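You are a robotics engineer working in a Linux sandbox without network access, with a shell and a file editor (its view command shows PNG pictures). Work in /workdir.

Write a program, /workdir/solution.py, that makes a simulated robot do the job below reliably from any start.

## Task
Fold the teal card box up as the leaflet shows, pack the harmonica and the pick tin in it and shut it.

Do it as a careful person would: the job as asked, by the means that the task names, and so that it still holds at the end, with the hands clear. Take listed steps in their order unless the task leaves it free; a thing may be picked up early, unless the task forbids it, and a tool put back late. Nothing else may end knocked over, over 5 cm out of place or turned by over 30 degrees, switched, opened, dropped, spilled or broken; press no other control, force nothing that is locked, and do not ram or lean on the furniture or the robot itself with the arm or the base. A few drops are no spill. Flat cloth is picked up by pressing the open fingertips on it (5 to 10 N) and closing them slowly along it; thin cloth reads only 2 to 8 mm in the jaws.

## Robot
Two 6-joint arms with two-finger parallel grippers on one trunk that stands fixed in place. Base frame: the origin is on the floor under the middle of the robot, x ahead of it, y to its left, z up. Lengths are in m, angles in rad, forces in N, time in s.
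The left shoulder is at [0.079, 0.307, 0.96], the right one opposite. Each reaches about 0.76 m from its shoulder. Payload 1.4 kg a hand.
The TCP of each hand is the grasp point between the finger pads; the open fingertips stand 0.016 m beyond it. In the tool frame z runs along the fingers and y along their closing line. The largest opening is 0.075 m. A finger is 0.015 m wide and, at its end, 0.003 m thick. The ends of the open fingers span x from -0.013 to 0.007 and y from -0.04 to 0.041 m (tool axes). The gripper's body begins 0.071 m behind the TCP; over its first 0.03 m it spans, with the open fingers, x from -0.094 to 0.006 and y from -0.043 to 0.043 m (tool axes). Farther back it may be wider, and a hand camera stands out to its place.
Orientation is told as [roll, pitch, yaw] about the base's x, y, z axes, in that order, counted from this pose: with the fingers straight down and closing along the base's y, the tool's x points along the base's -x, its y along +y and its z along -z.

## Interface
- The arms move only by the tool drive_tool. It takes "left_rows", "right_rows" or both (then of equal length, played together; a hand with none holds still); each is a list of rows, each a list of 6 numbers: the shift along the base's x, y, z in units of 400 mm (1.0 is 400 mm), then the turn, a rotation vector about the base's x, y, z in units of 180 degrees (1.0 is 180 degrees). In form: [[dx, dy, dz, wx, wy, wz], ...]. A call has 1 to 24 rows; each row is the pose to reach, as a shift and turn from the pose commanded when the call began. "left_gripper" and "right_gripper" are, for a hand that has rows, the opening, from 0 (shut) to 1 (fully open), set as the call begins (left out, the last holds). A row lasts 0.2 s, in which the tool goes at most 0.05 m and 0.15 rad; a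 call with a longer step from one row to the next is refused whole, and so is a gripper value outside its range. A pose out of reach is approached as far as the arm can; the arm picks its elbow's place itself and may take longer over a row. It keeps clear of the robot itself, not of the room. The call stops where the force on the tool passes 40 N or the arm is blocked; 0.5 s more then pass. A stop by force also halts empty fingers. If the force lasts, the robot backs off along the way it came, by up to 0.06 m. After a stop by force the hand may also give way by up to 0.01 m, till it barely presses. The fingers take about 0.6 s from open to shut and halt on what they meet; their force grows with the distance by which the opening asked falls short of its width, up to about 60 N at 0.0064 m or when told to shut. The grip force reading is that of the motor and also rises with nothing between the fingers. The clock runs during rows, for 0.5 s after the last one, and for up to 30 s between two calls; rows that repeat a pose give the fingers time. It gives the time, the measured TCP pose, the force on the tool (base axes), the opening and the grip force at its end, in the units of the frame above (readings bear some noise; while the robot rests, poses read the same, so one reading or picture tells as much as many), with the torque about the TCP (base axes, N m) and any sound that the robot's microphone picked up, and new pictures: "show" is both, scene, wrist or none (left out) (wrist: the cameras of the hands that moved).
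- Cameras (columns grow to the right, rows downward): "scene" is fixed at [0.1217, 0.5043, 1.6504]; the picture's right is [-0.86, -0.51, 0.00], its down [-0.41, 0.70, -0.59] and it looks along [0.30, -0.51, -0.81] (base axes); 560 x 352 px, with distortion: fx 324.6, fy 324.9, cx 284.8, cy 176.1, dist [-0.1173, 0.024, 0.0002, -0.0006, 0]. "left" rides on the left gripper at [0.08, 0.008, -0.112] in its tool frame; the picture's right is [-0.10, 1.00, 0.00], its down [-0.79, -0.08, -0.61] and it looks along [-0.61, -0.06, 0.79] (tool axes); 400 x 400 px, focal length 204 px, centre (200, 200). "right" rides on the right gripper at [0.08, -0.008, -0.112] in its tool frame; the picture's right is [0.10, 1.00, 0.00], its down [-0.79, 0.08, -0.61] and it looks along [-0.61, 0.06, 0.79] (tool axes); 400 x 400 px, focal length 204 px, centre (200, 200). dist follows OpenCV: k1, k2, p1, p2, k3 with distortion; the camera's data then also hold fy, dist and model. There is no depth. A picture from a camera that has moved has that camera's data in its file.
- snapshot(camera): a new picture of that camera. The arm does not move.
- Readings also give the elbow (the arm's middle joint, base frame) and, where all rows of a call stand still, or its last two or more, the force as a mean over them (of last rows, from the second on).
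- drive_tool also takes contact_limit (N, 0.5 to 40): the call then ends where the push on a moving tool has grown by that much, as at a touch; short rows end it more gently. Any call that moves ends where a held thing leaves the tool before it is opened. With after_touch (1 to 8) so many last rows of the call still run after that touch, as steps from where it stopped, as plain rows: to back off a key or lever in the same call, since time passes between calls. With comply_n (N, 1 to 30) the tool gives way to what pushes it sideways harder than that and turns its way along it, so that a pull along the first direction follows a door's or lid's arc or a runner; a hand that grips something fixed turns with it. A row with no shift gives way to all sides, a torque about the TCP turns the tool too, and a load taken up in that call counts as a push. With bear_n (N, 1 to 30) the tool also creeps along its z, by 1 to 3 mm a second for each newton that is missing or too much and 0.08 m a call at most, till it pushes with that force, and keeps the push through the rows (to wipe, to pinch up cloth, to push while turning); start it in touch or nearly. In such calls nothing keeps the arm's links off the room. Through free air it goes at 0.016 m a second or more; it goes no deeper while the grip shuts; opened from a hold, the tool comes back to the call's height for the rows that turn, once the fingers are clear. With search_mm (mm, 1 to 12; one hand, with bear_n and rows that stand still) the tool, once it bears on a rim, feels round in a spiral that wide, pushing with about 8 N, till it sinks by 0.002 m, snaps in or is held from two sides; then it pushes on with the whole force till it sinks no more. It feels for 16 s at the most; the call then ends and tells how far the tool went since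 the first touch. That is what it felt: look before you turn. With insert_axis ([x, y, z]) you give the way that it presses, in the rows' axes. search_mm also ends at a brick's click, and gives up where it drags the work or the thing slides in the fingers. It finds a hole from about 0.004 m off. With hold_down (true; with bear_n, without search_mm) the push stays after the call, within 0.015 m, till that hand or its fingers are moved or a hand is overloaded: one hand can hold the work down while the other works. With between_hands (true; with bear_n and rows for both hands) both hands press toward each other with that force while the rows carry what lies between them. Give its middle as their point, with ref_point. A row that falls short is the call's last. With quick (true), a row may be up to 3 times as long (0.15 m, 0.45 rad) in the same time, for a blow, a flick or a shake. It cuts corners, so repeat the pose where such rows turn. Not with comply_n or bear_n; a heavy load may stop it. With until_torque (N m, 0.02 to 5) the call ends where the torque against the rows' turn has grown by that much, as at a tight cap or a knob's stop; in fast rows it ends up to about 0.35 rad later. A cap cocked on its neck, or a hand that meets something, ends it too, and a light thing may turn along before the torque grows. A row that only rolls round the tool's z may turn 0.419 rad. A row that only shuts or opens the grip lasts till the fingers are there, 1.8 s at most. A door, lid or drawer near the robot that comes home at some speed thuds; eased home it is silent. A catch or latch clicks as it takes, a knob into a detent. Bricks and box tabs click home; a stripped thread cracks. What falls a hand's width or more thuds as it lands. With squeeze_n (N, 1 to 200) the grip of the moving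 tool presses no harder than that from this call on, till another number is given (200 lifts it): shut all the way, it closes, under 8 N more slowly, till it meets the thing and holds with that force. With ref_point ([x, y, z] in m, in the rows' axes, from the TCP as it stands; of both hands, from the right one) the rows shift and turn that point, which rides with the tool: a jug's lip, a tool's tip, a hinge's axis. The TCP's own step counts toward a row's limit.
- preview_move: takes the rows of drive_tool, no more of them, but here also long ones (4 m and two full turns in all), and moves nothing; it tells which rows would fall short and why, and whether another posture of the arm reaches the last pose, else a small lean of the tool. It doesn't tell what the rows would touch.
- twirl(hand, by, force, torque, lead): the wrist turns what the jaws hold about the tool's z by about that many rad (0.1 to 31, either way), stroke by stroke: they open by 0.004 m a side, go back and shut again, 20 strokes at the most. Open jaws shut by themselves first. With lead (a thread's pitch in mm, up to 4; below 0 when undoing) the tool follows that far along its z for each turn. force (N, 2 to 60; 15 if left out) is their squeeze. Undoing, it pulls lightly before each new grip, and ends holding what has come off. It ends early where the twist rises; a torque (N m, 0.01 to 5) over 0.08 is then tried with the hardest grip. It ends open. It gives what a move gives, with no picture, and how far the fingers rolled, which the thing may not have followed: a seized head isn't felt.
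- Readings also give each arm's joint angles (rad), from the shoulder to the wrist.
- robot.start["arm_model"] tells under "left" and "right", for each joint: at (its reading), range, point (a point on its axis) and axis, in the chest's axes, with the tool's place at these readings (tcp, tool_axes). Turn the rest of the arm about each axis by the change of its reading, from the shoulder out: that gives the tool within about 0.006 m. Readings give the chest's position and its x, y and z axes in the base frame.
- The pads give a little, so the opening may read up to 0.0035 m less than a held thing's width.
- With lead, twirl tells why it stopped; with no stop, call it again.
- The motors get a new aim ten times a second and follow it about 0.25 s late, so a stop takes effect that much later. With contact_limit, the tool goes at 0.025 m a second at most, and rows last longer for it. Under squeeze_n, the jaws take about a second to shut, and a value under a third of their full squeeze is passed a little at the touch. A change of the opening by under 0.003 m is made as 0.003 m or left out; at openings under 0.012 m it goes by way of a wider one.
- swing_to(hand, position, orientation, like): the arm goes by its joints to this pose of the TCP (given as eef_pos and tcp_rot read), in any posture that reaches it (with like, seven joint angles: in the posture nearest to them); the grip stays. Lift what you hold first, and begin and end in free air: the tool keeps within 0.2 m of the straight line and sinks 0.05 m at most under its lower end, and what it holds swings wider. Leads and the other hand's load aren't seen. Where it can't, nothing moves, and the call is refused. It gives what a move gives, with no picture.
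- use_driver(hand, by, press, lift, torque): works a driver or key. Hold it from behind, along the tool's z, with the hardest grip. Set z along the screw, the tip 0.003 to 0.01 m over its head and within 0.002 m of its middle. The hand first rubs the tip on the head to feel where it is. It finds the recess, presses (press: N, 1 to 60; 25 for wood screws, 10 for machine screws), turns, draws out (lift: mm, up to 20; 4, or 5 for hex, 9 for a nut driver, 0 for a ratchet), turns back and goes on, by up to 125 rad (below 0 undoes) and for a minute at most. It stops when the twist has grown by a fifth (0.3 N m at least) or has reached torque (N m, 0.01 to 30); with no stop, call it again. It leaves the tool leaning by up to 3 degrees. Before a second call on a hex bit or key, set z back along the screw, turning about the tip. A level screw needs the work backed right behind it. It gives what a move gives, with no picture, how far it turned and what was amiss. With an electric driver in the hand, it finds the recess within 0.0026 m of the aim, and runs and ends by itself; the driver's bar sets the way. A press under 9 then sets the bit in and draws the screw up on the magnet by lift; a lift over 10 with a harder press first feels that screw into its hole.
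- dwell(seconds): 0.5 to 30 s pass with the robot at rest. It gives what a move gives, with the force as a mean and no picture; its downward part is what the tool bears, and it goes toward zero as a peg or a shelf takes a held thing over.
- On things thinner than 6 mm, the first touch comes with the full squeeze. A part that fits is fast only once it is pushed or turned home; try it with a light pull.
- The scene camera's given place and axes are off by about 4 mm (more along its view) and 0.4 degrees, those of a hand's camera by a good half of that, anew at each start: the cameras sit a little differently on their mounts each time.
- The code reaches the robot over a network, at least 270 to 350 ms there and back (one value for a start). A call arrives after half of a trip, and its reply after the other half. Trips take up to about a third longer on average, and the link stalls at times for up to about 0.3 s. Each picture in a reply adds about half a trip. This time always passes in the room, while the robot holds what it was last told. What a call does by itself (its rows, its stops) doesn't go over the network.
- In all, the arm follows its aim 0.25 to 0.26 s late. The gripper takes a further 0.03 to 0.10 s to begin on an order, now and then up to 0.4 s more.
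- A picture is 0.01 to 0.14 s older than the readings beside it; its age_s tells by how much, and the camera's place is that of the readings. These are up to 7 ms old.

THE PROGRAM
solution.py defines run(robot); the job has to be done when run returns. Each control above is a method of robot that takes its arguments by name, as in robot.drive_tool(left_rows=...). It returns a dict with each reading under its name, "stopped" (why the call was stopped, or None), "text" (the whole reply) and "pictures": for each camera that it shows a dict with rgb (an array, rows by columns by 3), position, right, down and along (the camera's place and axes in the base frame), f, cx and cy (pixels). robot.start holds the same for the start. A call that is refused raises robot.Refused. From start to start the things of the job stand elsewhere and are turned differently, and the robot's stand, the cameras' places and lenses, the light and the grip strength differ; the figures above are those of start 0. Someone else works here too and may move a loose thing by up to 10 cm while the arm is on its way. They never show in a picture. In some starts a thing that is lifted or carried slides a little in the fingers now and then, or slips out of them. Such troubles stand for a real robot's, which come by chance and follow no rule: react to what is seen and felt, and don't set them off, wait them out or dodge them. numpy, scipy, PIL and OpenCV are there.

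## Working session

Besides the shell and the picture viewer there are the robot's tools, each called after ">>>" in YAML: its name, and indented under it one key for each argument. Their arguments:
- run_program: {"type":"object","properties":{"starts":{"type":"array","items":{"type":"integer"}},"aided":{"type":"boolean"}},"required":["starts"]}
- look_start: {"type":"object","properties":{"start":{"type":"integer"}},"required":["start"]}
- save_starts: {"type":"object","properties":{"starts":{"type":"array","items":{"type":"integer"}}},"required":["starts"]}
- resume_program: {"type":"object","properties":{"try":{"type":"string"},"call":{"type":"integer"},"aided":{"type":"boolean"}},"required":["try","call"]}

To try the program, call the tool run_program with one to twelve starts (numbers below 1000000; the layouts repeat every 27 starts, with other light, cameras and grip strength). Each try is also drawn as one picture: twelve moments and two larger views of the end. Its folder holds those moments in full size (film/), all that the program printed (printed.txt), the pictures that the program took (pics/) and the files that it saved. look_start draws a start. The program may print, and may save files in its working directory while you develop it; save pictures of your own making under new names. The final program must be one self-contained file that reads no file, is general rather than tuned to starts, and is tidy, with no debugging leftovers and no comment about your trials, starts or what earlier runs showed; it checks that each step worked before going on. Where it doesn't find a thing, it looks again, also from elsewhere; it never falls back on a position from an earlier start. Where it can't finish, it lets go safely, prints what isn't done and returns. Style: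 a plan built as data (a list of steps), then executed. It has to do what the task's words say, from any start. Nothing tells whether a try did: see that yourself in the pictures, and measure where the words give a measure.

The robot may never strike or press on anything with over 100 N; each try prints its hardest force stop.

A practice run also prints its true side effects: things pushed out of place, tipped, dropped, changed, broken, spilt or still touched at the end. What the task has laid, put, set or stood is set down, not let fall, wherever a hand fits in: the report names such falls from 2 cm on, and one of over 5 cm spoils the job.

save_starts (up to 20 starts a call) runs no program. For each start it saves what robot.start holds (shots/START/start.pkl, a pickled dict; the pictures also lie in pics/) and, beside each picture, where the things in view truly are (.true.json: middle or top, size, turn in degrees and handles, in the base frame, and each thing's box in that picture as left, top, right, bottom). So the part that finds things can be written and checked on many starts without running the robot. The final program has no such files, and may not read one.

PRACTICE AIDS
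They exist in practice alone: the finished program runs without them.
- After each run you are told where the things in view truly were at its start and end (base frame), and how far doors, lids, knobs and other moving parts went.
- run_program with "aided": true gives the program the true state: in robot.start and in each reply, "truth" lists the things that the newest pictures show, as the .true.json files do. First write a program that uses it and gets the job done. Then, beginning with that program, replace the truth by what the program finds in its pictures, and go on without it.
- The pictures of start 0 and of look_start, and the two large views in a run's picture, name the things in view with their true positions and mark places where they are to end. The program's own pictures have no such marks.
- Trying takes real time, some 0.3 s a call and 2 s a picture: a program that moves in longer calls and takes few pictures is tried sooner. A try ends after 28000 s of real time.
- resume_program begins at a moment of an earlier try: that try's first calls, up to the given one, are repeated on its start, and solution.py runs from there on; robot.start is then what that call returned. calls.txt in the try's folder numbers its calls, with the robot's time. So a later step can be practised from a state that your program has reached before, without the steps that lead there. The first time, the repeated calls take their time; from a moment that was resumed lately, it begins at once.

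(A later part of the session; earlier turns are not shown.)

>>> resume_program:
  try: "081_start14"
  call: 200
  aided: true

```text
start 14: the program ran to its end; ended at 457 s after 22 calls; force stops 0; side effects: none; picture: runs/085_start14/film.png
truly, at the start (base frame, m): teal card box middle [0.443, -0.025, 0.751], turned -62.0 degrees; harmonica middle [0.379, 0.299, 0.76], turned 38.0 degrees; teal card box inside top [0.444, -0.024, 0.753], turned -62.0 degrees; pick tin middle [0.388, -0.229, 0.759], turned -90.0 degrees; teal card box inner wall middle [0.325, -0.088, 0.751], turned to -0.0 degrees (shut 90.0, open 0.0); teal card box wall top middle [0.348, -0.075, 0.751], turned to -0.0 degrees (shut 90.0, open 0.0); teal card box left front ear middle [0.318, 0.034, 0.751], turned to -0.0 degrees (shut 90.0, open 0.0); teal card box left side middle [0.391, 0.072, 0.751], turned to -0.0 degrees (shut 90.0, open 0.0); teal card box front wall middle [0.372, -0.063, 0.751], turned to -0.0 degrees (shut 90.0, open 0.0); teal card box right front ear middle [0.421, -0.161, 0.751], turned to -0.0 degrees (shut 90.0, open 0.0); teal card box left back ear middle [0.462, 0.109, 0.751], turned to 0.0 degrees (shut 90.0, open 0.0); teal card box right side middle [0.494, -0.123, 0.751], turned to -0.0 degrees (shut 90.0, open 0.0); teal card box left lid wing middle [0.536, 0.136, 0.751], turned to 0.0 degrees (shut 90.0, open 0.0); teal card box back wall middle [0.514, 0.012, 0.751], turned to -0.0 degrees (shut 90.0, open 0.0); teal card box right back ear middle [0.565, -0.085, 0.751], turned to 0.0 degrees (shut 90.0, open 0.0); teal card box lid middle [0.58, 0.047, 0.751], turned to -0.0 degrees (shut 90.0, open 0.0)
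truly, at the end (base frame, m): teal card box middle [0.362, 0.001, 0.751], turned -88.0 degrees; harmonica middle [0.379, 0.299, 0.76], turned 38.0 degrees; teal card box inside top [0.364, 0.001, 0.753], turned -88.0 degrees; pick tin middle [0.398, -0.281, 0.759], turned -102.0 degrees; teal card box left lid wing middle [0.502, 0.086, 0.804], turned to 93.2 degrees (shut 90.0, open 0.0); teal card box right side middle [0.365, -0.086, 0.775], turned to 89.1 degrees (shut 90.0, open 0.0); teal card box left back ear middle [0.416, 0.063, 0.775], turned to 84.0 degrees (shut 90.0, open 0.0); teal card box left side middle [0.359, 0.087, 0.775], turned to 89.1 degrees (shut 90.0, open 0.0); teal card box wall top middle [0.308, -0.001, 0.799], turned to 88.8 degrees (shut 90.0, open 0.0); teal card box right back ear middle [0.419, -0.058, 0.775], turned to 85.4 degrees (shut 90.0, open 0.0); teal card box inner wall middle [0.312, -0.001, 0.776], turned to 90.3 degrees (shut 90.0, open 0.0); teal card box lid middle [0.51, 0.005, 0.788], turned to 10.1 degrees (shut 90.0, open 0.0); teal card box front wall middle [0.305, -0.001, 0.775], turned to 89.4 degrees (shut 90.0, open 0.0); teal card box back wall middle [0.441, 0.003, 0.758], turned to 16.5 degrees (shut 90.0, open 0.0); teal card box right lid wing middle [0.507, -0.076, 0.804], turned to 93.6 degrees (shut 90.0, open 0.0); teal card box lid flap middle [0.573, 0.007, 0.82], turned to 0.2 degrees (shut 90.0, open 0.0)
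truly, parts that move: teal card box inner wall turns from 90 (shut) to 0 (open) degrees: -0 at the start, -0 to 90.3 on the way, 90.3 at the end; teal card box wall top turns from 90 (shut) to 0 (open) degrees: -0 at the start, -0 to 88.9 on the way, 88.8 at the end; teal card box left front ear turns from 90 (shut) to 0 (open) degrees: -0 at the start, -0 to -0 on the way, -0 at the end; teal card box left side turns from 90 (shut) to 0 (open) degrees: -0 at the start, -0 to 89.2 on the way, 89.1 at the end; teal card box front wall turns from 90 (shut) to 0 (open) degrees: -0 at the start, -0 to 89.4 on the way, 89.4 at the end; teal card box right front ear turns from 90 (shut) to 0 (open) degrees: -0 at the start, -0 to -0 on the way, -0 at the end; teal card box left back ear turns from 90 (shut) to 0 (open) degrees: 0 at the start, 0 to 84.1 on the way, 84 at the end; teal card box right side turns from 90 (shut) to 0 (open) degrees: -0 at the start, -0 to 89.2 on the way, 89.1 at the end
```

```bash
cd /workdir; for r in 085; do v/L $r 'TRUE|==|168,(8|23|4) |PRINT' 150; done
```

```text
##### /workdir/runs/085_start14
== [200] fold the left wing (real 0s)
#203 415s l -104,171,3 aim -100,168,8 f 2,0,0 w0.0 | r 2,135,3 aim -5,142,1 f 0,0,-17 w0.0 | 
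#204 418s l -69,168,21 aim -66,168,23 f 5,-0,-2 w0.0 | 
#205 419s l -65,167,22 aim -66,168,23 f 5,-0,-2 w0.0 | 
#206 421s l -58,165,0 aim -53,168,4 f 1,0,-12 w0.0 | 
   TRUE (362,-1,-88.0) rs=89 ls=89 rbe=85 lbe=84 fw=89 wt=89 iw=90 bw=17 l=10 llw=93  
== [211] fold the right wing (real 32s)
#214 441s l -2,132,-2 aim 5,142,1 f 0,0,-17 w0.0 | r 103,167,4 aim 100,168,8 f -2,-0,0 w0.0 | 
#215 444s r 69,167,21 aim 66,168,23 f -5,0,-2 w0.0 | 
#216 445s r 66,166,22 aim 66,168,23 f -6,-0,-2 w0.0 | 
#217 447s r 58,166,6 aim 53,168,4 f -1,0,-12 w0.0 | 
   TRUE (362,1,-88.0) rs=89 ls=89 rbe=85 lbe=84 fw=89 wt=89 iw=90 bw=16 l=10 rlw=94 llw=93  
```

```bash
cd /workdir; v/mk ""
```

```text
(no output)
```

>>> run_program:
  starts: [28,30,32,33,35,37,38,39]
  aided: true

```text
start 28: the program ran to its end; ended at 639 s after 305 calls; force stops 0; side effects: none; picture: runs/086_start28/film.png
truly, at the start (base frame, m): teal card box middle [0.473, 0.001, 0.751], turned -74.0 degrees; harmonica middle [0.522, 0.278, 0.76], turned -6.0 degrees; teal card box inside top [0.475, 0.001, 0.753], turned -74.0 degrees; pick tin middle [0.535, -0.256, 0.759], turned -69.0 degrees; teal card box left front ear middle [0.364, 0.084, 0.751], turned to -0.0 degrees (shut 90.0, open 0.0); teal card box left side middle [0.443, 0.107, 0.751], turned to -0.0 degrees (shut 90.0, open 0.0); teal card box wall top middle [0.37, -0.029, 0.751], turned to -0.0 degrees (shut 90.0, open 0.0); teal card box inner wall middle [0.345, -0.036, 0.751], turned to -0.0 degrees (shut 90.0, open 0.0); teal card box front wall middle [0.396, -0.021, 0.751], turned to -0.0 degrees (shut 90.0, open 0.0); teal card box left back ear middle [0.52, 0.128, 0.751], turned to 0.0 degrees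 (shut 90.0, open 0.0); teal card box back wall middle [0.551, 0.023, 0.751], turned to -0.0 degrees (shut 90.0, open 0.0); teal card box right front ear middle [0.424, -0.128, 0.751], turned to -0.0 degrees (shut 90.0, open 0.0); teal card box left lid wing middle [0.598, 0.139, 0.751], turned to 0.0 degrees (shut 90.0, open 0.0); teal card box right side middle [0.504, -0.105, 0.751], turned to -0.0 degrees (shut 90.0, open 0.0); teal card box lid middle [0.623, 0.043, 0.751], turned to -0.0 degrees (shut 90.0, open 0.0); teal card box right back ear middle [0.58, -0.083, 0.751], turned to 0.0 degrees (shut 90.0, open 0.0)
truly, at the end (base frame, m): teal card box wall top middle [0.391, -0.07, 0.799], turned to 87.3 degrees (shut 90.0, open 0.0); teal card box front wall middle [0.391, -0.073, 0.775], turned to 89.4 degrees (shut 90.0, open 0.0); teal card box lid flap middle [0.391, -0.062, 0.777], turned to 85.9 degrees (shut 90.0, open 0.0); teal card box inner wall middle [0.391, -0.066, 0.776], turned to 91.8 degrees (shut 90.0, open 0.0); teal card box lid middle [0.392, -0.009, 0.797], turned to 93.7 degrees (shut 90.0, open 0.0); teal card box back wall middle [0.392, 0.041, 0.775], turned to 87.4 degrees (shut 90.0, open 0.0); teal card box right side middle [0.478, -0.017, 0.775], turned to 89.4 degrees (shut 90.0, open 0.0); teal card box left side middle [0.305, -0.016, 0.775], turned to 89.4 degrees (shut 90.0, open 0.0); box leaflet middle [0.856, -0.026, 0.883], turned -83.0 degrees; orange t-shirt middle [0.735, 0.369, 0.784], its own corners (two of the hem, then the upper outer ends) [[0.814, 0.373, 0.751], [0.744, 0.361, 0.751], [0.681, 0.464, 0.751], [0.788, 0.307, 0.751]], the middle of its top edge [0.654, 0.381, 0.76], 17% lying open; red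 plug middle [0.612, -0.441, 0.757], turned 90.0 degrees
truly, parts that move: teal card box left front ear turns from 90 (shut) to 0 (open) degrees: -0 at the start, -19.5 to 148.6 on the way, 89.6 at the end; teal card box left side turns from 90 (shut) to 0 (open) degrees: -0 at the start, -0 to 143.2 on the way, 89.4 at the end; teal card box wall top turns from 90 (shut) to 0 (open) degrees: -0 at the start, -0 to 97.3 on the way, 87.3 at the end; teal card box inner wall turns from 90 (shut) to 0 (open) degrees: -0 at the start, -0 to 107.8 on the way, 91.8 at the end; teal card box front wall turns from 90 (shut) to 0 (open) degrees: -0 at the start, -0 to 91.6 on the way, 89.4 at the end; teal card box left back ear turns from 90 (shut) to 0 (open) degrees: 0 at the start, -19.5 to 149.6 on the way, 89.4 at the end; teal card box back wall turns from 90 (shut) to 0 (open) degrees: -0 at the start, -0.6 to 90.5 on the way, 87.4 at the end; teal card box right front ear turns from 90 (shut) to 0 (open) degrees: -0 at the start, -29.9 to 146.2 on the way, 89.6 at the end
ALL DONE

start 30: the program ran to its end; ended at 598 s after 290 calls; force stops 0; side effects: none; picture: runs/086_start30/film.png
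truly, at the start (base frame, m): teal card box middle [0.485, -0.059, 0.751], turned -90.0 degrees; harmonica middle [0.492, 0.273, 0.76], turned 141.0 degrees; teal card box inside top [0.487, -0.059, 0.753], turned -90.0 degrees; pick tin middle [0.522, -0.254, 0.759], turned -83.0 degrees; teal card box right front ear middle [0.402, -0.168, 0.751], turned to -0.0 degrees (shut 90.0, open 0.0); red plug middle [0.612, -0.483, 0.757], turned 90.0 degrees; red plug middle [0.612, -0.441, 0.757], turned 90.0 degrees; green plug middle [0.612, -0.524, 0.757], turned 90.0 degrees; green plug middle [0.612, -0.566, 0.757], turned 90.0 degrees; teal card box right side middle [0.484, -0.169, 0.751], turned to -0.0 degrees (shut 90.0, open 0.0)
truly, at the end (base frame, m): teal card box middle [0.381, -0.02, 0.751], turned 0.0 degrees; teal card box wall top middle [0.38, -0.074, 0.799], turned to 87.2 degrees (shut 90.0, open 0.0); teal card box front wall middle [0.38, -0.077, 0.775], turned to 89.4 degrees (shut 90.0, open 0.0); teal card box lid flap middle [0.38, -0.065, 0.778], turned to 86.3 degrees (shut 90.0, open 0.0); teal card box inner wall middle [0.38, -0.07, 0.776], turned to 91.9 degrees (shut 90.0, open 0.0); teal card box lid middle [0.381, -0.013, 0.798], turned to 93.3 degrees (shut 90.0, open 0.0); teal card box back wall middle [0.381, 0.037, 0.775], turned to 87.4 degrees (shut 90.0, open 0.0); teal card box right side middle [0.468, -0.021, 0.775], turned to 89.4 degrees (shut 90.0, open 0.0); teal card box left side middle [0.294, -0.02, 0.775], turned to 89.4 degrees (shut 90.0, open 0.0); red plug middle [0.612, -0.441, 0.757], turned 90.0 degrees; orange t-shirt middle [0.735, 0.369, 0.784], its own corners (two of the hem, then the upper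 outer ends) [[0.814, 0.373, 0.751], [0.744, 0.361, 0.751], [0.681, 0.464, 0.751], [0.788, 0.307, 0.751]], the middle of its top edge [0.654, 0.381, 0.76], 17% lying open
truly, parts that move: teal card box right front ear turns from 90 (shut) to 0 (open) degrees: -0 at the start, -27.1 to 148.8 on the way, 89.6 at the end; teal card box right side turns from 90 (shut) to 0 (open) degrees: -0 at the start, -0 to 145.9 on the way, 89.4 at the end; teal card box left front ear turns from 90 (shut) to 0 (open) degrees: -0 at the start, -27.9 to 148.1 on the way, 89.6 at the end; teal card box left side turns from 90 (shut) to 0 (open) degrees: -0 at the start, -0.2 to 146.3 on the way, 89.4 at the end; teal card box left back ear turns from 90 (shut) to 0 (open) degrees: 0 at the start, -27.9 to 149.7 on the way, 89.4 at the end; teal card box front wall turns from 90 (shut) to 0 (open) degrees: -0 at the start, -0 to 91.7 on the way, 89.4 at the end; teal card box wall top turns from 90 (shut) to 0 (open) degrees: -0 at the start, -0 to 97.1 on the way, 87.2 at the end; teal card box inner wall turns from 90 (shut) to 0 (open) degrees: -0 at the start, -0 to 109.6 on the way, 91.9 at the end
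ALL DONE

start 32: the program ran to its end; ended at 637 s after 303 calls; force stops 0; side effects: none; picture: runs/086_start32/film.png
truly, at the start (base frame, m): teal card box middle [0.468, 0.054, 0.751], turned -102.0 degrees; harmonica middle [0.468, 0.341, 0.76], turned 11.0 degrees; teal card box inside top [0.469, 0.054, 0.753], turned -102.0 degrees; pick tin middle [0.517, -0.163, 0.759], turned -116.0 degrees; teal card box left front ear middle [0.41, 0.178, 0.751], turned to -0.0 degrees (shut 90.0, open 0.0); teal card box inner wall middle [0.337, 0.081, 0.751], turned to -0.0 degrees (shut 90.0, open 0.0); teal card box wall top middle [0.363, 0.076, 0.751], turned to -0.0 degrees (shut 90.0, open 0.0); teal card box front wall middle [0.389, 0.07, 0.751], turned to -0.0 degrees (shut 90.0, open 0.0); teal card box left side middle [0.49, 0.162, 0.751], turned to -0.0 degrees (shut 90.0, open 0.0); teal card box left back ear middle [0.568, 0.145, 0.751], turned to 0.0 degrees (shut 90.0, open 0.0); teal card box right front ear middle [0.364, -0.037, 0.751], turned to -0.0 degrees (shut 90.0, open 0.0); teal card box back wall middle [0.546, 0.037, 0.751], turned to -0.0 degrees (shut 90.0, open 0.0); teal card box right side middle [0.445, -0.054, 0.751], turned to -0.0 degrees (shut 90.0, open 0.0); green plug middle [0.612, -0.424, 0.757], turned 90.0 degrees; red plug middle [0.612, -0.383, 0.757], turned 90.0 degrees; green plug middle [0.612, -0.466, 0.757], turned 90.0 degrees
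truly, at the end (base frame, m): teal card box middle [0.39, -0.022, 0.751], turned 0.0 degrees; teal card box wall top middle [0.39, -0.075, 0.799], turned to 87.7 degrees (shut 90.0, open 0.0); teal card box front wall middle [0.39, -0.079, 0.775], turned to 89.4 degrees (shut 90.0, open 0.0); teal card box lid flap middle [0.39, -0.067, 0.777], turned to 85.8 degrees (shut 90.0, open 0.0); teal card box inner wall middle [0.39, -0.072, 0.776], turned to 91.4 degrees (shut 90.0, open 0.0); teal card box lid middle [0.39, -0.015, 0.797], turned to 93.8 degrees (shut 90.0, open 0.0); teal card box back wall middle [0.39, 0.036, 0.775], turned to 87.4 degrees (shut 90.0, open 0.0); teal card box right side middle [0.477, -0.022, 0.775], turned to 89.8 degrees (shut 90.0, open 0.0); teal card box left side middle [0.303, -0.021, 0.775], turned to 89.4 degrees (shut 90.0, open 0.0); red plug middle [0.612, -0.341, 0.757], turned 90.0 degrees; red plug middle [0.612, -0.383, 0.757], turned 90.0 degrees
truly, parts that move: teal card box left front ear turns from 90 (shut) to 0 (open) degrees: -0 at the start, -12.9 to 148.2 on the way, 89.6 at the end; teal card box inner wall turns from 90 (shut) to 0 (open) degrees: -0 at the start, -0 to 108.8 on the way, 91.4 at the end; teal card box wall top turns from 90 (shut) to 0 (open) degrees: -0 at the start, -0 to 98.5 on the way, 87.7 at the end; teal card box front wall turns from 90 (shut) to 0 (open) degrees: -0 at the start, -0 to 92.5 on the way, 89.4 at the end; teal card box left side turns from 90 (shut) to 0 (open) degrees: -0 at the start, -0 to 140.7 on the way, 89.4 at the end; teal card box left back ear turns from 90 (shut) to 0 (open) degrees: 0 at the start, -12.8 to 151 on the way, 89.4 at the end; teal card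 box right front ear turns from 90 (shut) to 0 (open) degrees: -0 at the start, -23 to 146.7 on the way, 89.6 at the end; teal card box back wall turns from 90 (shut) to 0 (open) degrees: -0 at the start, -1.2 to 90.6 on the way, 87.4 at the end
ALL DONE

start 33: the program ran to its end; ended at 665 s after 326 calls; force stops 0; side effects: none; picture: runs/086_start33/film.png
truly, at the start (base frame, m): teal card box middle [0.507, -0.113, 0.751], turned -114.0 degrees; harmonica middle [0.522, 0.142, 0.76], turned -154.0 degrees; teal card box inside top [0.509, -0.114, 0.753], turned -114.0 degrees; pick tin middle [0.544, -0.314, 0.759], turned -92.0 degrees; teal card box right front ear middle [0.386, -0.179, 0.751], turned to -0.0 degrees (shut 90.0, open 0.0)
truly, at the end (base frame, m): teal card box wall top middle [0.386, -0.073, 0.799], turned to 86.0 degrees (shut 90.0, open 0.0); teal card box front wall middle [0.386, -0.076, 0.775], turned to 89.4 degrees (shut 90.0, open 0.0); teal card box lid flap middle [0.386, -0.065, 0.778], turned to 86.2 degrees (shut 90.0, open 0.0); teal card box inner wall middle [0.386, -0.069, 0.776], turned to 93.1 degrees (shut 90.0, open 0.0); teal card box lid middle [0.386, -0.012, 0.798], turned to 93.5 degrees (shut 90.0, open 0.0); teal card box back wall middle [0.385, 0.038, 0.775], turned to 87.4 degrees (shut 90.0, open 0.0); teal card box right side middle [0.472, -0.018, 0.775], turned to 89.4 degrees (shut 90.0, open 0.0); teal card box left side middle [0.299, -0.02, 0.775], turned to 89.4 degrees (shut 90.0, open 0.0); orange t-shirt middle [0.735, 0.319, 0.784], its own corners (two of the hem, then the upper outer ends) [[0.814, 0.323, 0.751], [0.744, 0.311, 0.751], [0.681, 0.414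, 0.751], [0.788, 0.257, 0.751]], the middle of its top edge [0.654, 0.331, 0.76], 17% lying open
truly, parts that move: teal card box right front ear turns from 90 (shut) to 0 (open) degrees: -0 at the start, -21.6 to 148.6 on the way, 89.6 at the end; teal card box left front ear turns from 90 (shut) to 0 (open) degrees: -0 at the start, -17.1 to 148 on the way, 89.6 at the end; teal card box inner wall turns from 90 (shut) to 0 (open) degrees: -0 at the start, -0 to 109.4 on the way, 93.1 at the end; teal card box left side turns from 90 (shut) to 0 (open) degrees: -0 at the start, -0.1 to 142.3 on the way, 89.4 at the end; teal card box wall top turns from 90 (shut) to 0 (open) degrees: -0 at the start, -0 to 88 on the way, 86 at the end; teal card box front wall turns from 90 (shut) to 0 (open) degrees: -0 at the start, -0 to 92.3 on the way, 89.4 at the end; teal card box left back ear turns from 90 (shut) to 0 (open) degrees: 0 at the start, -17.1 to 150.6 on the way, 89.4 at the end; teal card box right side turns from 90 (shut) to 0 (open) degrees: -0 at the start, -0.1 to 143.9 on the way, 89.4 at the end
ALL DONE

start 35: the program ran to its end; ended at 630 s after 321 calls; force stops 0; side effects: harmonica was let fall 3 cm into its place; picture: runs/086_start35/film.png
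truly, at the start (base frame, m): teal card box middle [0.469, 0.039, 0.751], turned -118.0 degrees; harmonica middle [0.46, 0.296, 0.76], turned 103.0 degrees; teal card box inside top [0.471, 0.038, 0.753], turned -118.0 degrees; pick tin middle [0.468, -0.205, 0.759], turned -104.0 degrees; teal card box inner wall middle [0.352, 0.102, 0.751], turned to -0.0 degrees (shut 90.0, open 0.0); teal card box left front ear middle [0.449, 0.175, 0.751], turned to -0.0 degrees (shut 90.0, open 0.0); teal card box wall top middle [0.375, 0.09, 0.751], turned to -0.0 degrees (shut 90.0, open 0.0); teal card box front wall middle [0.399, 0.077, 0.751], turned to -0.0 degrees (shut 90.0, open 0.0); teal card box left side middle [0.522, 0.136, 0.751], turned to -0.0 degrees (shut 90.0, open 0.0); teal card box right front ear middle [0.344, -0.019, 0.751], turned to -0.0 degrees (shut 90.0, open 0.0); teal card box left back ear middle [0.592, 0.097, 0.751], turned to 0.0 degrees (shut 90.0, open 0.0); teal card box right side middle [0.417, -0.058, 0.751], turned to -0.0 degrees (shut 90.0, open 0.0); teal card box back wall middle [0.54, 0.001, 0.751], turned to -0.0 degrees (shut 90.0, open 0.0); red plug middle [0.612, -0.433, 0.757], turned 90.0 degrees; teal card box right back ear middle [0.487, -0.096, 0.751], turned to 0.0 degrees (shut 90.0, open 0.0); green plug middle [0.612, -0.474, 0.757], turned 90.0 degrees
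truly, at the end (base frame, m): teal card box middle [0.363, -0.001, 0.751], turned -90.0 degrees; harmonica middle [0.454, 0.303, 0.764], turned 126.0 degrees; teal card box inside top [0.365, -0.001, 0.753], turned -90.0 degrees; pick tin middle [0.445, -0.279, 0.759], turned -117.0 degrees; teal card box left lid wing middle [0.509, 0.081, 0.801], turned to 93.2 degrees (shut 90.0, open 0.0); teal card box left back ear middle [0.418, 0.06, 0.775], turned to 85.6 degrees (shut 90.0, open 0.0); teal card box right side middle [0.364, -0.088, 0.775], turned to 89.2 degrees (shut 90.0, open 0.0); teal card box left side middle [0.362, 0.086, 0.775], turned to 89.2 degrees (shut 90.0, open 0.0); teal card box wall top middle [0.309, -0.001, 0.799], turned to 87.3 degrees (shut 90.0, open 0.0); teal card box right back ear middle [0.419, -0.061, 0.775], turned to 84.3 degrees (shut 90.0, open 0.0); teal card box inner wall middle [0.313, -0.001, 0.776], turned to 91.8 degrees (shut 90.0, open 0.0); teal card box front wall middle [0.306, -0.001, 0.775], turned to 89.4 degrees (shut 90.0, open 0.0); teal card box right lid wing middle [0.51, -0.081, 0.801], turned to 93.0 degrees (shut 90.0, open 0.0); teal card box back wall middle [0.442, 0.0, 0.76], turned to 19.8 degrees (shut 90.0, open 0.0); teal card box lid middle [0.513, 0.0, 0.785], turned to -0.5 degrees (shut 90.0, open 0.0); teal card box lid flap middle [0.579, 0.001, 0.808], turned to 1.3 degrees (shut 90.0, open 0.0)
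truly, parts that move: teal card box inner wall turns from 90 (shut) to 0 (open) degrees: -0 at the start, -0 to 110.6 on the way, 91.8 at the end; teal card box left front ear turns from 90 (shut) to 0 (open) degrees: -0 at the start, -11 to 146.5 on the way, 89.6 at the end; teal card box wall top turns from 90 (shut) to 0 (open) degrees: -0 at the start, -0 to 96.6 on the way, 87.3 at the end; teal card box front wall turns from 90 (shut) to 0 (open) degrees: -0 at the start, -0 to 92.5 on the way, 89.4 at the end; teal card box left side turns from 90 (shut) to 0 (open) degrees: -0 at the start, -0.1 to 139.8 on the way, 89.2 at the end; teal card box right front ear turns from 90 (shut) to 0 (open) degrees: -0 at the start, -24.3 to 149 on the way, 89.6 at the end; teal card box left back ear turns from 90 (shut) to 0 (open) degrees: 0 at the start, -11 to 150.7 on the way, 85.6 at the end; teal card box right side turns from 90 (shut) to 0 (open) degrees: -0 at the start, -0 to 144.9 on the way, 89.2 at the end
pack the harmonica: stopped in row 5 (left hand): the held thing left the tool; the commanded pose is now the measured one
pack the harmonica: the fingers missed the harmonica
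pack the harmonica: the fingers missed the harmonica
pack the harmonica: the fingers missed the harmonica
FAILED pack the harmonica

start 37: the program ran to its end; ended at 560 s after 263 calls; force stops 0; side effects: none; picture: runs/086_start37/film.png
truly, at the start (base frame, m): teal card box middle [0.359, 0.052, 0.751], turned -68.0 degrees; harmonica middle [0.432, 0.291, 0.76], turned -129.0 degrees; teal card box inside top [0.361, 0.052, 0.753], turned -68.0 degrees; pick tin middle [0.408, -0.26, 0.759], turned -81.0 degrees; teal card box right front ear middle [0.325, -0.081, 0.751], turned to -0.0 degrees (shut 90.0, open 0.0); teal card box right side middle [0.401, -0.05, 0.751], turned to -0.0 degrees (shut 90.0, open 0.0); teal card box wall top middle [0.26, 0.011, 0.751], turned to -0.0 degrees (shut 90.0, open 0.0); teal card box inner wall middle [0.236, 0.001, 0.751], turned to -0.0 degrees (shut 90.0, open 0.0); teal card box front wall middle [0.285, 0.021, 0.751], turned to -0.0 degrees (shut 90.0, open 0.0); teal card box right back ear middle [0.475, -0.019, 0.751], turned to 0.0 degrees (shut 90.0, open 0.0); teal card box back wall middle [0.433, 0.082, 0.751], turned to -0.0 degrees (shut 90.0, open 0.0); teal card box left front ear middle [0.241, 0.122, 0.751], turned to -0.0 degrees (shut 90.0, open 0.0); teal card box right lid wing middle [0.543, 0.021, 0.751], turned to 0.0 degrees (shut 90.0, open 0.0); teal card box left side middle [0.317, 0.154, 0.751], turned to -0.0 degrees (shut 90.0, open 0.0); teal card box lid middle [0.503, 0.111, 0.751], turned to -0.0 degrees (shut 90.0, open 0.0); teal card box left back ear middle [0.391, 0.184, 0.751], turned to 0.0 degrees (shut 90.0, open 0.0)
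truly, at the end (base frame, m): teal card box middle [0.348, 0.004, 0.751], turned -92.0 degrees; harmonica middle [0.432, 0.291, 0.76], turned -129.0 degrees; teal card box inside top [0.349, 0.004, 0.753], turned -92.0 degrees; pick tin middle [0.408, -0.26, 0.759], turned -81.0 degrees; teal card box right side middle [0.345, -0.082, 0.775], turned to 89.1 degrees (shut 90.0, open 0.0); teal card box left back ear middle [0.406, 0.063, 0.775], turned to 83.1 degrees (shut 90.0, open 0.0); teal card box left side middle [0.351, 0.091, 0.775], turned to 89.1 degrees (shut 90.0, open 0.0); teal card box right back ear middle [0.402, -0.058, 0.775], turned to 83.6 degrees (shut 90.0, open 0.0); teal card box wall top middle [0.294, 0.006, 0.799], turned to 86.0 degrees (shut 90.0, open 0.0); teal card box left lid wing middle [0.503, 0.08, 0.785], turned to 93.7 degrees (shut 90.0, open 0.0); teal card box inner wall middle [0.298, 0.006, 0.776], turned to 93.1 degrees (shut 90.0, open 0.0); teal card box front wall middle [0.291, 0.006, 0.775], turned to 89.4 degrees (shut 90.0, open 0.0); teal card box back wall middle [0.428, 0.002, 0.754], turned to 6.7 degrees (shut 90.0, open 0.0); teal card box right lid wing middle [0.497, -0.082, 0.785], turned to 93.8 degrees (shut 90.0, open 0.0); teal card box lid middle [0.501, -0.001, 0.768], turned to 5.5 degrees (shut 90.0, open 0.0); teal card box lid flap middle [0.57, -0.003, 0.783], turned to 0.6 degrees (shut 90.0, open 0.0)
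truly, parts that move: teal card box right front ear turns from 90 (shut) to 0 (open) degrees: -0 at the start, -27.9 to 149.5 on the way, 89.6 at the end; teal card box right side turns from 90 (shut) to 0 (open) degrees: -0 at the start, -0 to 146.6 on the way, 89.1 at the end; teal card box wall top turns from 90 (shut) to 0 (open) degrees: -0 at the start, -0 to 89.7 on the way, 86 at the end; teal card box inner wall turns from 90 (shut) to 0 (open) degrees: -0 at the start, -0 to 106.5 on the way, 93.1 at the end; teal card box front wall turns from 90 (shut) to 0 (open) degrees: -0 at the start, -0 to 91.4 on the way, 89.4 at the end; teal card box right back ear turns from 90 (shut) to 0 (open) degrees: 0 at the start, -27.9 to 148.9 on the way, 83.6 at the end; teal card box back wall turns from 90 (shut) to 0 (open) degrees: -0 at the start, -0.6 to 51.8 on the way, 6.7 at the end; teal card box left front ear turns from 90 (shut) to 0 (open) degrees: -0 at the start, -25.7 to 149.5 on the way, 89.6 at the end
FAILED fold the lid flap

start 38: the program ran to its end; ended at 776 s after 398 calls; force stops 0; side effects: none; picture: runs/086_start38/film.png
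truly, at the start (base frame, m): teal card box middle [0.505, 0.017, 0.751], turned -152.0 degrees; harmonica middle [0.491, 0.293, 0.76], turned -26.0 degrees; teal card box inside top [0.506, 0.015, 0.753], turned -152.0 degrees; pick tin middle [0.475, -0.259, 0.759], turned -88.0 degrees; teal card box right side middle [0.408, -0.036, 0.751], turned to -0.0 degrees (shut 90.0, open 0.0); teal card box right front ear middle [0.369, 0.037, 0.751], turned to -0.0 degrees (shut 90.0, open 0.0); teal card box right back ear middle [0.446, -0.106, 0.751], turned to 0.0 degrees (shut 90.0, open 0.0); teal card box right lid wing middle [0.492, -0.169, 0.751], turned to 0.0 degrees (shut 90.0, open 0.0); teal card box front wall middle [0.467, 0.087, 0.751], turned to -0.0 degrees (shut 90.0, open 0.0); teal card box wall top middle [0.454, 0.111, 0.751], turned to -0.0 degrees (shut 90.0, open 0.0); teal card box back wall middle [0.543, -0.054, 0.751], turned to -0.0 degrees (shut 90.0, open 0.0); teal card box inner wall middle [0.441, 0.134, 0.751], turned to -0.0 degrees (shut 90.0, open 0.0); teal card box lid middle [0.578, -0.12, 0.751], turned to -0.0 degrees (shut 90.0, open 0.0); teal card box lid flap middle [0.612, -0.182, 0.751], turned to 0.0 degrees (shut 90.0, open 0.0); teal card box left side middle [0.602, 0.069, 0.751], turned to -0.0 degrees (shut 90.0, open 0.0); teal card box left front ear middle [0.563, 0.141, 0.751], turned to -0.0 degrees (shut 90.0, open 0.0)
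truly, at the end (base frame, m): teal card box middle [0.414, -0.158, 0.751], turned 11.0 degrees; harmonica middle [0.387, -0.147, 0.763], turned 36.0 degrees; teal card box inside top [0.414, -0.156, 0.753], turned 11.0 degrees; pick tin middle [0.461, -0.149, 0.762], turned 60.0 degrees; teal card box lid flap middle [0.408, -0.124, 0.885], turned to 78.1 degrees (shut 90.0, open 0.0); teal card box right lid wing middle [0.486, -0.091, 0.835], turned to 86.6 degrees (shut 90.0, open 0.0); teal card box left lid wing middle [0.323, -0.121, 0.835], turned to 87.4 degrees (shut 90.0, open 0.0); teal card box wall top middle [0.424, -0.21, 0.799], turned to 87.9 degrees (shut 90.0, open 0.0); teal card box lid middle [0.401, -0.089, 0.838], turned to 55.8 degrees (shut 90.0, open 0.0); teal card box front wall middle [0.425, -0.214, 0.775], turned to 89.4 degrees (shut 90.0, open 0.0); teal card box left side middle [0.329, -0.174, 0.775], turned to 90.0 degrees (shut 90.0, open 0.0); teal card box left back ear middle [0.345, -0.115, 0.775], turned to 87.1 degrees (shut 90.0, open 0.0); teal card box right back ear middle [0.463, -0.093, 0.775], turned to 87.0 degrees (shut 90.0, open 0.0); teal card box back wall middle [0.401, -0.088, 0.77], turned to 52.1 degrees (shut 90.0, open 0.0); teal card box right side middle [0.499, -0.142, 0.775], turned to 89.8 degrees (shut 90.0, open 0.0); red plug middle [0.612, -0.441, 0.757], turned 90.0 degrees
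truly, parts that move: teal card box right side turns from 90 (shut) to 0 (open) degrees: -0 at the start, -0.1 to 145.5 on the way, 89.8 at the end; teal card box right front ear turns from 90 (shut) to 0 (open) degrees: -0 at the start, -25.9 to 148.9 on the way, 89.6 at the end; teal card box right back ear turns from 90 (shut) to 0 (open) degrees: 0 at the start, -25.9 to 149.3 on the way, 87 at the end; teal card box right lid wing turns from 90 (shut) to 0 (open) degrees: 0 at the start, -0.1 to 172 on the way, 86.6 at the end; teal card box front wall turns from 90 (shut) to 0 (open) degrees: -0 at the start, -0.1 to 90.8 on the way, 89.4 at the end; teal card box wall top turns from 90 (shut) to 0 (open) degrees: -0 at the start, -0 to 98.5 on the way, 87.9 at the end; teal card box back wall turns from 90 (shut) to 0 (open) degrees: -0 at the start, -0.5 to 90.5 on the way, 52.1 at the end; teal card box inner wall turns from 90 (shut) to 0 (open) degrees: -0 at the start, -0 to 110 on the way, 91.1 at the end
FAILED shut the lid

start 39: the program ran to its end; ended at 643 s after 304 calls; force stops 0; side effects: none; picture: runs/086_start39/film.png
truly, at the start (base frame, m): teal card box middle [0.479, 0.043, 0.751], turned -84.0 degrees; harmonica middle [0.532, 0.288, 0.76], turned 143.0 degrees; teal card box inside top [0.481, 0.043, 0.753], turned -84.0 degrees; pick tin middle [0.535, -0.269, 0.759], turned -92.0 degrees; red plug middle [0.612, -0.441, 0.757], turned 90.0 degrees; red plug middle [0.612, -0.483, 0.757], turned 90.0 degrees; green plug middle [0.612, -0.524, 0.757], turned 90.0 degrees; green plug middle [0.612, -0.566, 0.757], turned 90.0 degrees; teal card box left front ear middle [0.386, 0.144, 0.751], turned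 to -0.0 degrees (shut 90.0, open 0.0)
truly, at the end (base frame, m): teal card box wall top middle [0.385, -0.071, 0.799], turned to 88.0 degrees (shut 90.0, open 0.0); teal card box front wall middle [0.385, -0.074, 0.775], turned to 89.4 degrees (shut 90.0, open 0.0); teal card box inner wall middle [0.385, -0.067, 0.776], turned to 91.1 degrees (shut 90.0, open 0.0); teal card box lid flap middle [0.385, -0.062, 0.775], turned to 84.8 degrees (shut 90.0, open 0.0); teal card box back wall middle [0.384, 0.04, 0.775], turned to 87.5 degrees (shut 90.0, open 0.0); teal card box lid middle [0.385, -0.01, 0.796], turned to 94.8 degrees (shut 90.0, open 0.0); teal card box right side middle [0.471, -0.017, 0.775], turned to 89.7 degrees (shut 90.0, open 0.0); teal card box left side middle [0.298, -0.018, 0.775], turned to 89.6 degrees (shut 90.0, open 0.0); orange t-shirt middle [0.734, 0.369, 0.784], its own corners (two of the hem, then the upper outer ends) [[0.814, 0.374, 0.751], [0.743, 0.361, 0.751], [0.681, 0.464, 0.751], [0.788, 0.308, 0.751]], the middle of its top edge [0.654, 0.381, 0.76], 17% lying open
truly, parts that move: teal card box left front ear turns from 90 (shut) to 0 (open) degrees: -0 at the start, -24.2 to 148.5 on the way, 89.6 at the end; teal card box left side turns from 90 (shut) to 0 (open) degrees: -0 at the start, -0.1 to 144.9 on the way, 89.6 at the end; teal card box front wall turns from 90 (shut) to 0 (open) degrees: -0 at the start, -0 to 92.1 on the way, 89.4 at the end; teal card box wall top turns from 90 (shut) to 0 (open) degrees: -0 at the start, -0 to 98.2 on the way, 88 at the end; teal card box inner wall turns from 90 (shut) to 0 (open) degrees: -0 at the start, -0 to 108.5 on the way, 91.1 at the end; teal card box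 back wall turns from 90 (shut) to 0 (open) degrees: -0 at the start, -1.2 to 90.6 on the way, 87.5 at the end; teal card box left lid wing turns from 90 (shut) to 0 (open) degrees: 0 at the start, 0 to 172 on the way, 92.5 at the end; teal card box lid turns from 90 (shut) to 0 (open) degrees: -0 at the start, -1.8 to 94.8 on the way, 94.8 at the end
ALL DONE
```

```bash
cd /workdir; v/S 086
```

```text
## 086_start28 2 lay the blank in place; 2 fold the right side up;  wt: 29 88 90 89 87 
## 086_start30 2 lay the blank in place;  wt: 30 88 89 88 87 
## 086_start32 2 lay the blank in place;  wt: 48 90 89 88 
#180 370s r 21,-42,18 aim 21,-47,11 f 0,0,-3 w12.4 |  right hand out of reach, approached as far as the arm can: row 1 (row 1: the arm can't take that pose from this posture; short by 0.0 m and 0.052 
#184 376s r 21,-43,7 aim 21,-47,11 f 0,0,0 w75.1 |  right hand out of reach, approached as far as the arm can: row 1 (row 1: the arm can't take that pose from this posture; short by 0.0 m and 0.052 ra
## 086_start33 5 lay the blank in place;  wt: 28 85 88 87 86 
## 086_start35 4 pack the harmonica;  wt: 30 87 89 87 
PRINT pack the harmonica: stopped in row 5 (left hand): the held thing left the tool; the commanded pose is now the measured one
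PRINT pack the harmonica: the fingers missed the harmonica
PRINT pack the harmonica: the fingers missed the harmonica
PRINT pack the harmonica: the fingers missed the harmonica
PRINT FAILED pack the harmonica
## 086_start37 3 fold the lid flap;  wt: 38 89 88 87 86 
PRINT FAILED fold the lid flap
## 086_start38 4 lay the blank in place; 2 fold the left side up; 3 shut the lid;  wt: 53 90 89 88 
PRINT FAILED shut the lid
## 086_start39 3 lay the blank in place;  wt: 33 88 90 89 88 
```

```bash
cd /workdir; awk '/== .*back wall/,0' runs/086_start37/log.txt | grep -v '!!' | cut -c1-140 | awk '/== .*lid flap/{n++} n<2 || /TRUE|==|err/'
```

```text
== [169] fold the back wall up (real 576s)
#170 356s l -87,25,22 aim -87,25,20 f 0,0,0 w30.1 | r 88,26,22 aim 87,25,20 f 0,0,0 w30.1 | 
#171 358s l -87,25,22 aim -87,25,20 f 0,0,0 w2.1 | r 87,25,22 aim 87,25,20 f 0,0,0 w2.1 | 
#172 363s l -87,26,51 aim -87,17,42 f 0,0,0 w2.1 | r 85,26,50 aim 87,17,42 f 0,0,0 w2.1 | 
#173 367s l -88,26,23 aim -87,25,20 f 0,0,0 w2.1 | r 87,24,22 aim 87,25,20 f 0,0,0 w2.1 | 
#174 369s l -88,26,21 aim -87,25,20 f 0,0,0 w30.1 | r 88,24,21 aim 87,25,20 f 0,0,0 w30.1 | 
#175 370s l -90,24,88 aim -88,25,90 f 0,0,0 w30.1 | r 89,24,87 aim 88,25,90 f 0,0,0 w30.1 | 
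#176 373s l -56,-53,52 aim -56,-53,49 f 0,0,0 w0.0 | r 56,-54,51 aim 56,-53,49 f 0,0,0 w0.0 | 
#177 375s l -57,-51,49 aim -56,-53,48 f 0,0,-15 w0.0 | r 58,-52,48 aim 56,-53,48 f 0,0,-15 w0.0 | 
#178 377s l -56,-54,73 aim -56,-53,75 f 0,0,0 w0.0 | r 57,-56,73 aim 56,-53,75 f 0,0,0 w0.0 | 
#179 381s l -89,59,180 aim -90,60,180 f 0,0,0 w0.0 | r 90,-1,176 aim 90,-0,180 f 0,0,0 w0.0 | 
   TRUE (357,1,-90.0) rs=89 ls=89 rfe=90 lfe=90 rbe=84 lbe=83 fw=89 wt=89 iw=90 l=11  
   err (8.3,-1.2,-0.3) lbe-4 [1.1s] share 0.96
== [181] fold the left wing (real 639s)
#182 387s l -106,169,9 aim -106,168,5 f 0,0,0 w0.0 | 
#183 390s r -7,134,42 aim -5,135,38 f 0,0,0 w0.0 | 
#184 392s l -102,170,6 aim -100,168,8 f 2,0,0 w0.0 | r 0,131,2 aim -5,142,1 f 0,0,-17 w0.0 | 
#185 395s l -69,169,23 aim -66,168,23 f 5,0,-1 w0.0 | 
#186 396s l -66,169,22 aim -66,168,23 f 6,-0,-2 w0.0 | 
#187 398s l -60,169,8 aim -53,168,4 f 1,0,-12 w0.0 | 
#188 401s l -135,148,117 aim -135,148,120 f 0,0,0 w0.0 | 
#189 404s r -4,134,119 aim -5,135,123 f 0,0,0 w0.0 | 
#190 407s l -90,61,178 aim -90,60,180 f 0,0,0 w0.0 | r 91,1,179 aim 90,0,180 f 0,0,0 w0.0 | 
   TRUE (355,0,-90.0) rs=89 ls=89 rfe=90 lfe=90 rbe=84 lbe=83 fw=89 wt=89 iw=90 bw=18 l=7 llw=94  
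   err (7.3,0.0,-0.6) lbe-3 [2.0s] share 0.93
== [192] fold the right wing (real 680s)
#193 413s r 106,169,9 aim 106,168,5 f 0,0,0 w0.0 | 
#194 417s l 5,139,36 aim 5,138,31 f 0,0,0 w0.0 | 
#195 419s l 1,138,7 aim 5,142,1 f 0,0,-17 w0.0 | r 103,168,5 aim 100,168,8 f -2,0,0 w0.0 | 
#196 422s r 71,167,20 aim 66,168,23 f -5,-0,-1 w0.0 | 
#197 423s r 64,166,20 aim 66,168,23 f -6,-0,-2 w0.0 | 
#198 425s r 58,166,4 aim 53,168,4 f -1,-0,-12 w0.0 | 
#199 428s r 136,147,115 aim 135,148,120 f 0,0,0 w0.0 | 
#200 430s l 5,137,111 aim 5,138,116 f 0,0,0 w0.0 | 
#201 434s l -90,60,178 aim -91,59,180 f 0,0,0 w0.0 | r 90,1,178 aim 90,1,180 f 0,0,0 w0.0 | 
   TRUE (351,4,-91.0) rs=89 ls=89 rfe=90 lfe=90 rbe=84 lbe=83 fw=89 wt=89 iw=90 l=7 rlw=94 llw=94  
   err (8.3,0.2,-0.3) [1.1s] share 0.94
== [203] fold the lid flap (real 720s)
#204 438s l -150,62,172 aim -150,60,170 f 0,0,0 w0.0 | 
#205 440s r 51,-52,28 aim 50,-53,26 f 0,0,0 w33.9 | 
#206 442s r 49,-53,27 aim 50,-53,26 f 0,0,0 w8.6 | 
#207 443s r 51,-52,27 aim 50,-53,26 f 0,0,-3 w8.6 | 
#208 446s l -30,255,35 aim -30,254,29 f 0,0,0 w60.0 | 
#209 450s l -31,64,161 aim -30,70,166 f -0,-1,0 w60.2 | 
#210 451s l -31,63,166 aim -30,70,166 f -0,-1,0 w41.1 | 
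#211 453s l -30,62,165 aim -30,70,166 f -0,-1,0 w22.1 | 
#212 454s l -30,63,166 aim -30,70,166 f -0,-1,0 w0.0 | 
#213 459s l -30,128,127 aim -30,127,126 f 0,0,0 w0.0 | 
#214 462s l -31,152,128 aim -30,152,127 f 0,0,0 w0.0 | 
#215 464s l -31,153,128 aim -30,152,127 f 0,0,0 w22.1 | 
#216 466s l -120,69,187 aim -120,70,190 f 0,0,0 w22.1 | 
#217 467s r 49,-53,28 aim 50,-53,26 f 0,0,0 w8.6 | 
#218 469s r 50,-54,27 aim 50,-53,26 f 0,0,0 w33.8 | 
#219 471s r 51,-54,93 aim 50,-53,95 f 0,0,0 w33.8 | 
#220 473s l -92,58,179 aim -91,59,180 f 0,0,0 w0.0 | r 89,1,180 aim 90,3,180 f 0,0,0 w0.0 | 
   TRUE (350,5,-91.0) rs=89 ls=89 rfe=90 lfe=90 rbe=84 lbe=83 fw=89 wt=88 iw=91 bw=10 rlw=94 llw=94  
   err (8.0,-1.5,-0.6) [1.6s] share 0.95
== [222] fold the lid flap (real 796s)
   TRUE (349,5,-91.0) rs=89 ls=89 rfe=90 lfe=90 rbe=84 lbe=83 fw=89 wt=87 iw=92 bw=8 rlw=94 llw=94  
   err (7.7,-1.1,-1.0) [1.6s] share 0.95
== [241] fold the lid flap (real 871s)
   TRUE (348,4,-92.0) rs=89 ls=89 rfe=90 lfe=90 rbe=84 lbe=83 fw=89 wt=86 iw=93 bw=7 rlw=94 llw=94  
   err (7.8,-0.7,-0.6) lbe+3 [2.1s] share 0.96
```

```bash
cd /workdir; awk '/== .*turn the box/,0' runs/086_start38/log.txt | grep -v '!!' | cut -c1-140 | awk '/== .*shut the lid/{n++} n<2 || /TRUE|==|err/' | tail -n +9
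```

```text
#288 585s l -19,-52,144 aim -20,-53,150 f 0,0,0 w33.6 | 
#289 589s l 60,89,181 aim 60,90,180 f 0,0,0 w0.0 | r 0,-92,181 aim 0,-90,180 f 0,0,0 w0.0 | 
   TRUE (390,-21,-1.0) rs=89 rfe=90 rbe=85 lbe=85 fw=89 wt=88 iw=91 bw=37 lf=61 rlw=93 llw=93  
   err (-2.5,1.7,0.6) [0.5s] share 0.92
== [291] shut the lid (real 989s)
#292 593s l 49,165,176 aim 50,164,180 f 0,0,0 w75.0 | r 86,-39,122 aim 87,-40,120 f 0,0,0 w0.0 | 
#293 595s r 88,-21,40 aim 87,-14,48 f 1,0,-14 w0.0 | 
#294 597s l 50,162,64 aim 50,159,62 f 0,0,0 w75.0 | 
#295 600s l 49,57,118 aim 50,57,119 f 0,-1,-0 w74.8 | 
#296 603s l 47,5,95 aim 50,4,96 f -0,-2,-2 w75.0 | 
#297 606s r 49,-53,120 aim 50,-50,122 f 0,0,0 w0.0 | 
#298 607s l 47,1,93 aim 50,2,94 f -0,-2,-2 w75.0 | r 50,-48,100 aim 50,-46,101 f 0,1,-2 w0.0 | 
#299 609s l 46,-2,90 aim 50,-0,91 f 0,-3,-2 w74.8 | r 50,-45,87 aim 50,-43,88 f -0,3,-2 w0.0 | 
#300 610s l 46,-4,87 aim 50,-3,87 f -0,-5,-2 w74.8 | r 51,-37,80 aim 50,-36,77 f 0,5,-1 w0.0 | 
#301 611s r 51,-36,80 aim 50,-36,77 f 0,5,-1 w0.0 | 
#302 612s l 47,-13,85 aim 50,-8,79 f 0,-5,-2 w74.8 | r 50,-36,67 aim 50,-39,66 f -0,5,-0 w0.0 | 
#303 614s l 47,-14,85 aim 50,-8,79 f 0,-5,-3 w74.8 | 
#304 615s l 47,-14,84 aim 50,-8,79 f 0,-5,-4 w74.8 | 
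#305 616s l 47,-14,84 aim 50,-8,79 f 0,-5,-4 w75.0 | 
#306 617s l 47,-14,83 aim 50,-8,79 f 0,-5,-5 w75.0 | 
#307 618s l 47,-18,75 aim 50,-11,71 f -0,-5,-5 w74.8 | r 50,-36,57 aim 50,-41,54 f 0,5,0 w0.0 | 
#308 620s l 47,-18,75 aim 50,-11,71 f -0,-5,-6 w74.8 | 
#309 621s l 47,-18,74 aim 50,-11,71 f -0,-5,-6 w75.0 | 
#310 622s l 47,-18,73 aim 50,-11,71 f -0,-5,-7 w75.0 | 
#311 623s l 47,-18,73 aim 50,-11,71 f -0,-5,-7 w75.0 | 
#312 625s l 47,-14,53 aim 50,-14,60 f 0,-1,-4 w75.0 | r 48,-76,62 aim 50,-75,66 f 0,0,0 w0.0 | 
#313 627s l 48,-15,51 aim 50,-15,50 f 0,-0,-3 w75.0 | r 83,-36,74 aim 84,-36,72 f 0,0,0 w0.0 | 
#314 630s l 48,-15,52 aim 50,-15,50 f 0,0,0 w75.0 | r 83,-39,40 aim 84,-36,48 f 0,0,-13 w0.0 | 
#315 632s r 81,-88,75 aim 84,-90,80 f 0,0,0 w0.0 | 
#316 634s l 51,68,113 aim 50,68,119 f 0,0,0 w75.0 | 
#317 636s l 49,95,166 aim 50,94,170 f 0,0,0 w75.0 | r 83,-89,165 aim 84,-90,170 f 0,0,0 w0.0 | 
#318 640s l 60,91,177 aim 59,90,180 f 0,0,0 w0.0 | r 0,-92,179 aim 1,-90,180 f 0,0,0 w0.0 | 
   TRUE (389,-21,-0.0) rs=90 ls=90 rfe=90 rbe=87 lbe=87 fw=89 wt=88 bw=52 l=56 lf=83 rlw=93 llw=93  
   err (-2.0,2.6,0.1) bw+3 l-4 rlw+4 [3.1s] share 0.90
== [320] shut the lid (real 1078s)
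   TRUE (397,-100,1.0) rs=90 ls=90 rfe=90 rbe=87 lbe=87 fw=89 wt=88 bw=52 l=56 lf=82 rlw=92 llw=92  
   err (-10.0,81.6,-0.9) bw+3 l-4 rlw+4 llw+3 [5.5s] share 0.70
   TRUE (397,-100,1.0) rs=90 ls=90 rfe=90 rbe=87 lbe=87 fw=89 wt=88 bw=52 l=56 lf=82 rlw=92 llw=92  
   err (-2.8,1.5,0.5) rlw+3 llw+3 [2.5s] share 0.86
== [359] shut the lid (real 1200s)
   TRUE (414,-158,11.0) rs=90 ls=90 rfe=90 rbe=87 lbe=87 fw=89 wt=88 bw=52 l=56 lf=78 rlw=87 llw=87  
   err (-2.3,-0.0,-0.1) rlw+5 llw+8 [2.1s] share 0.90
```

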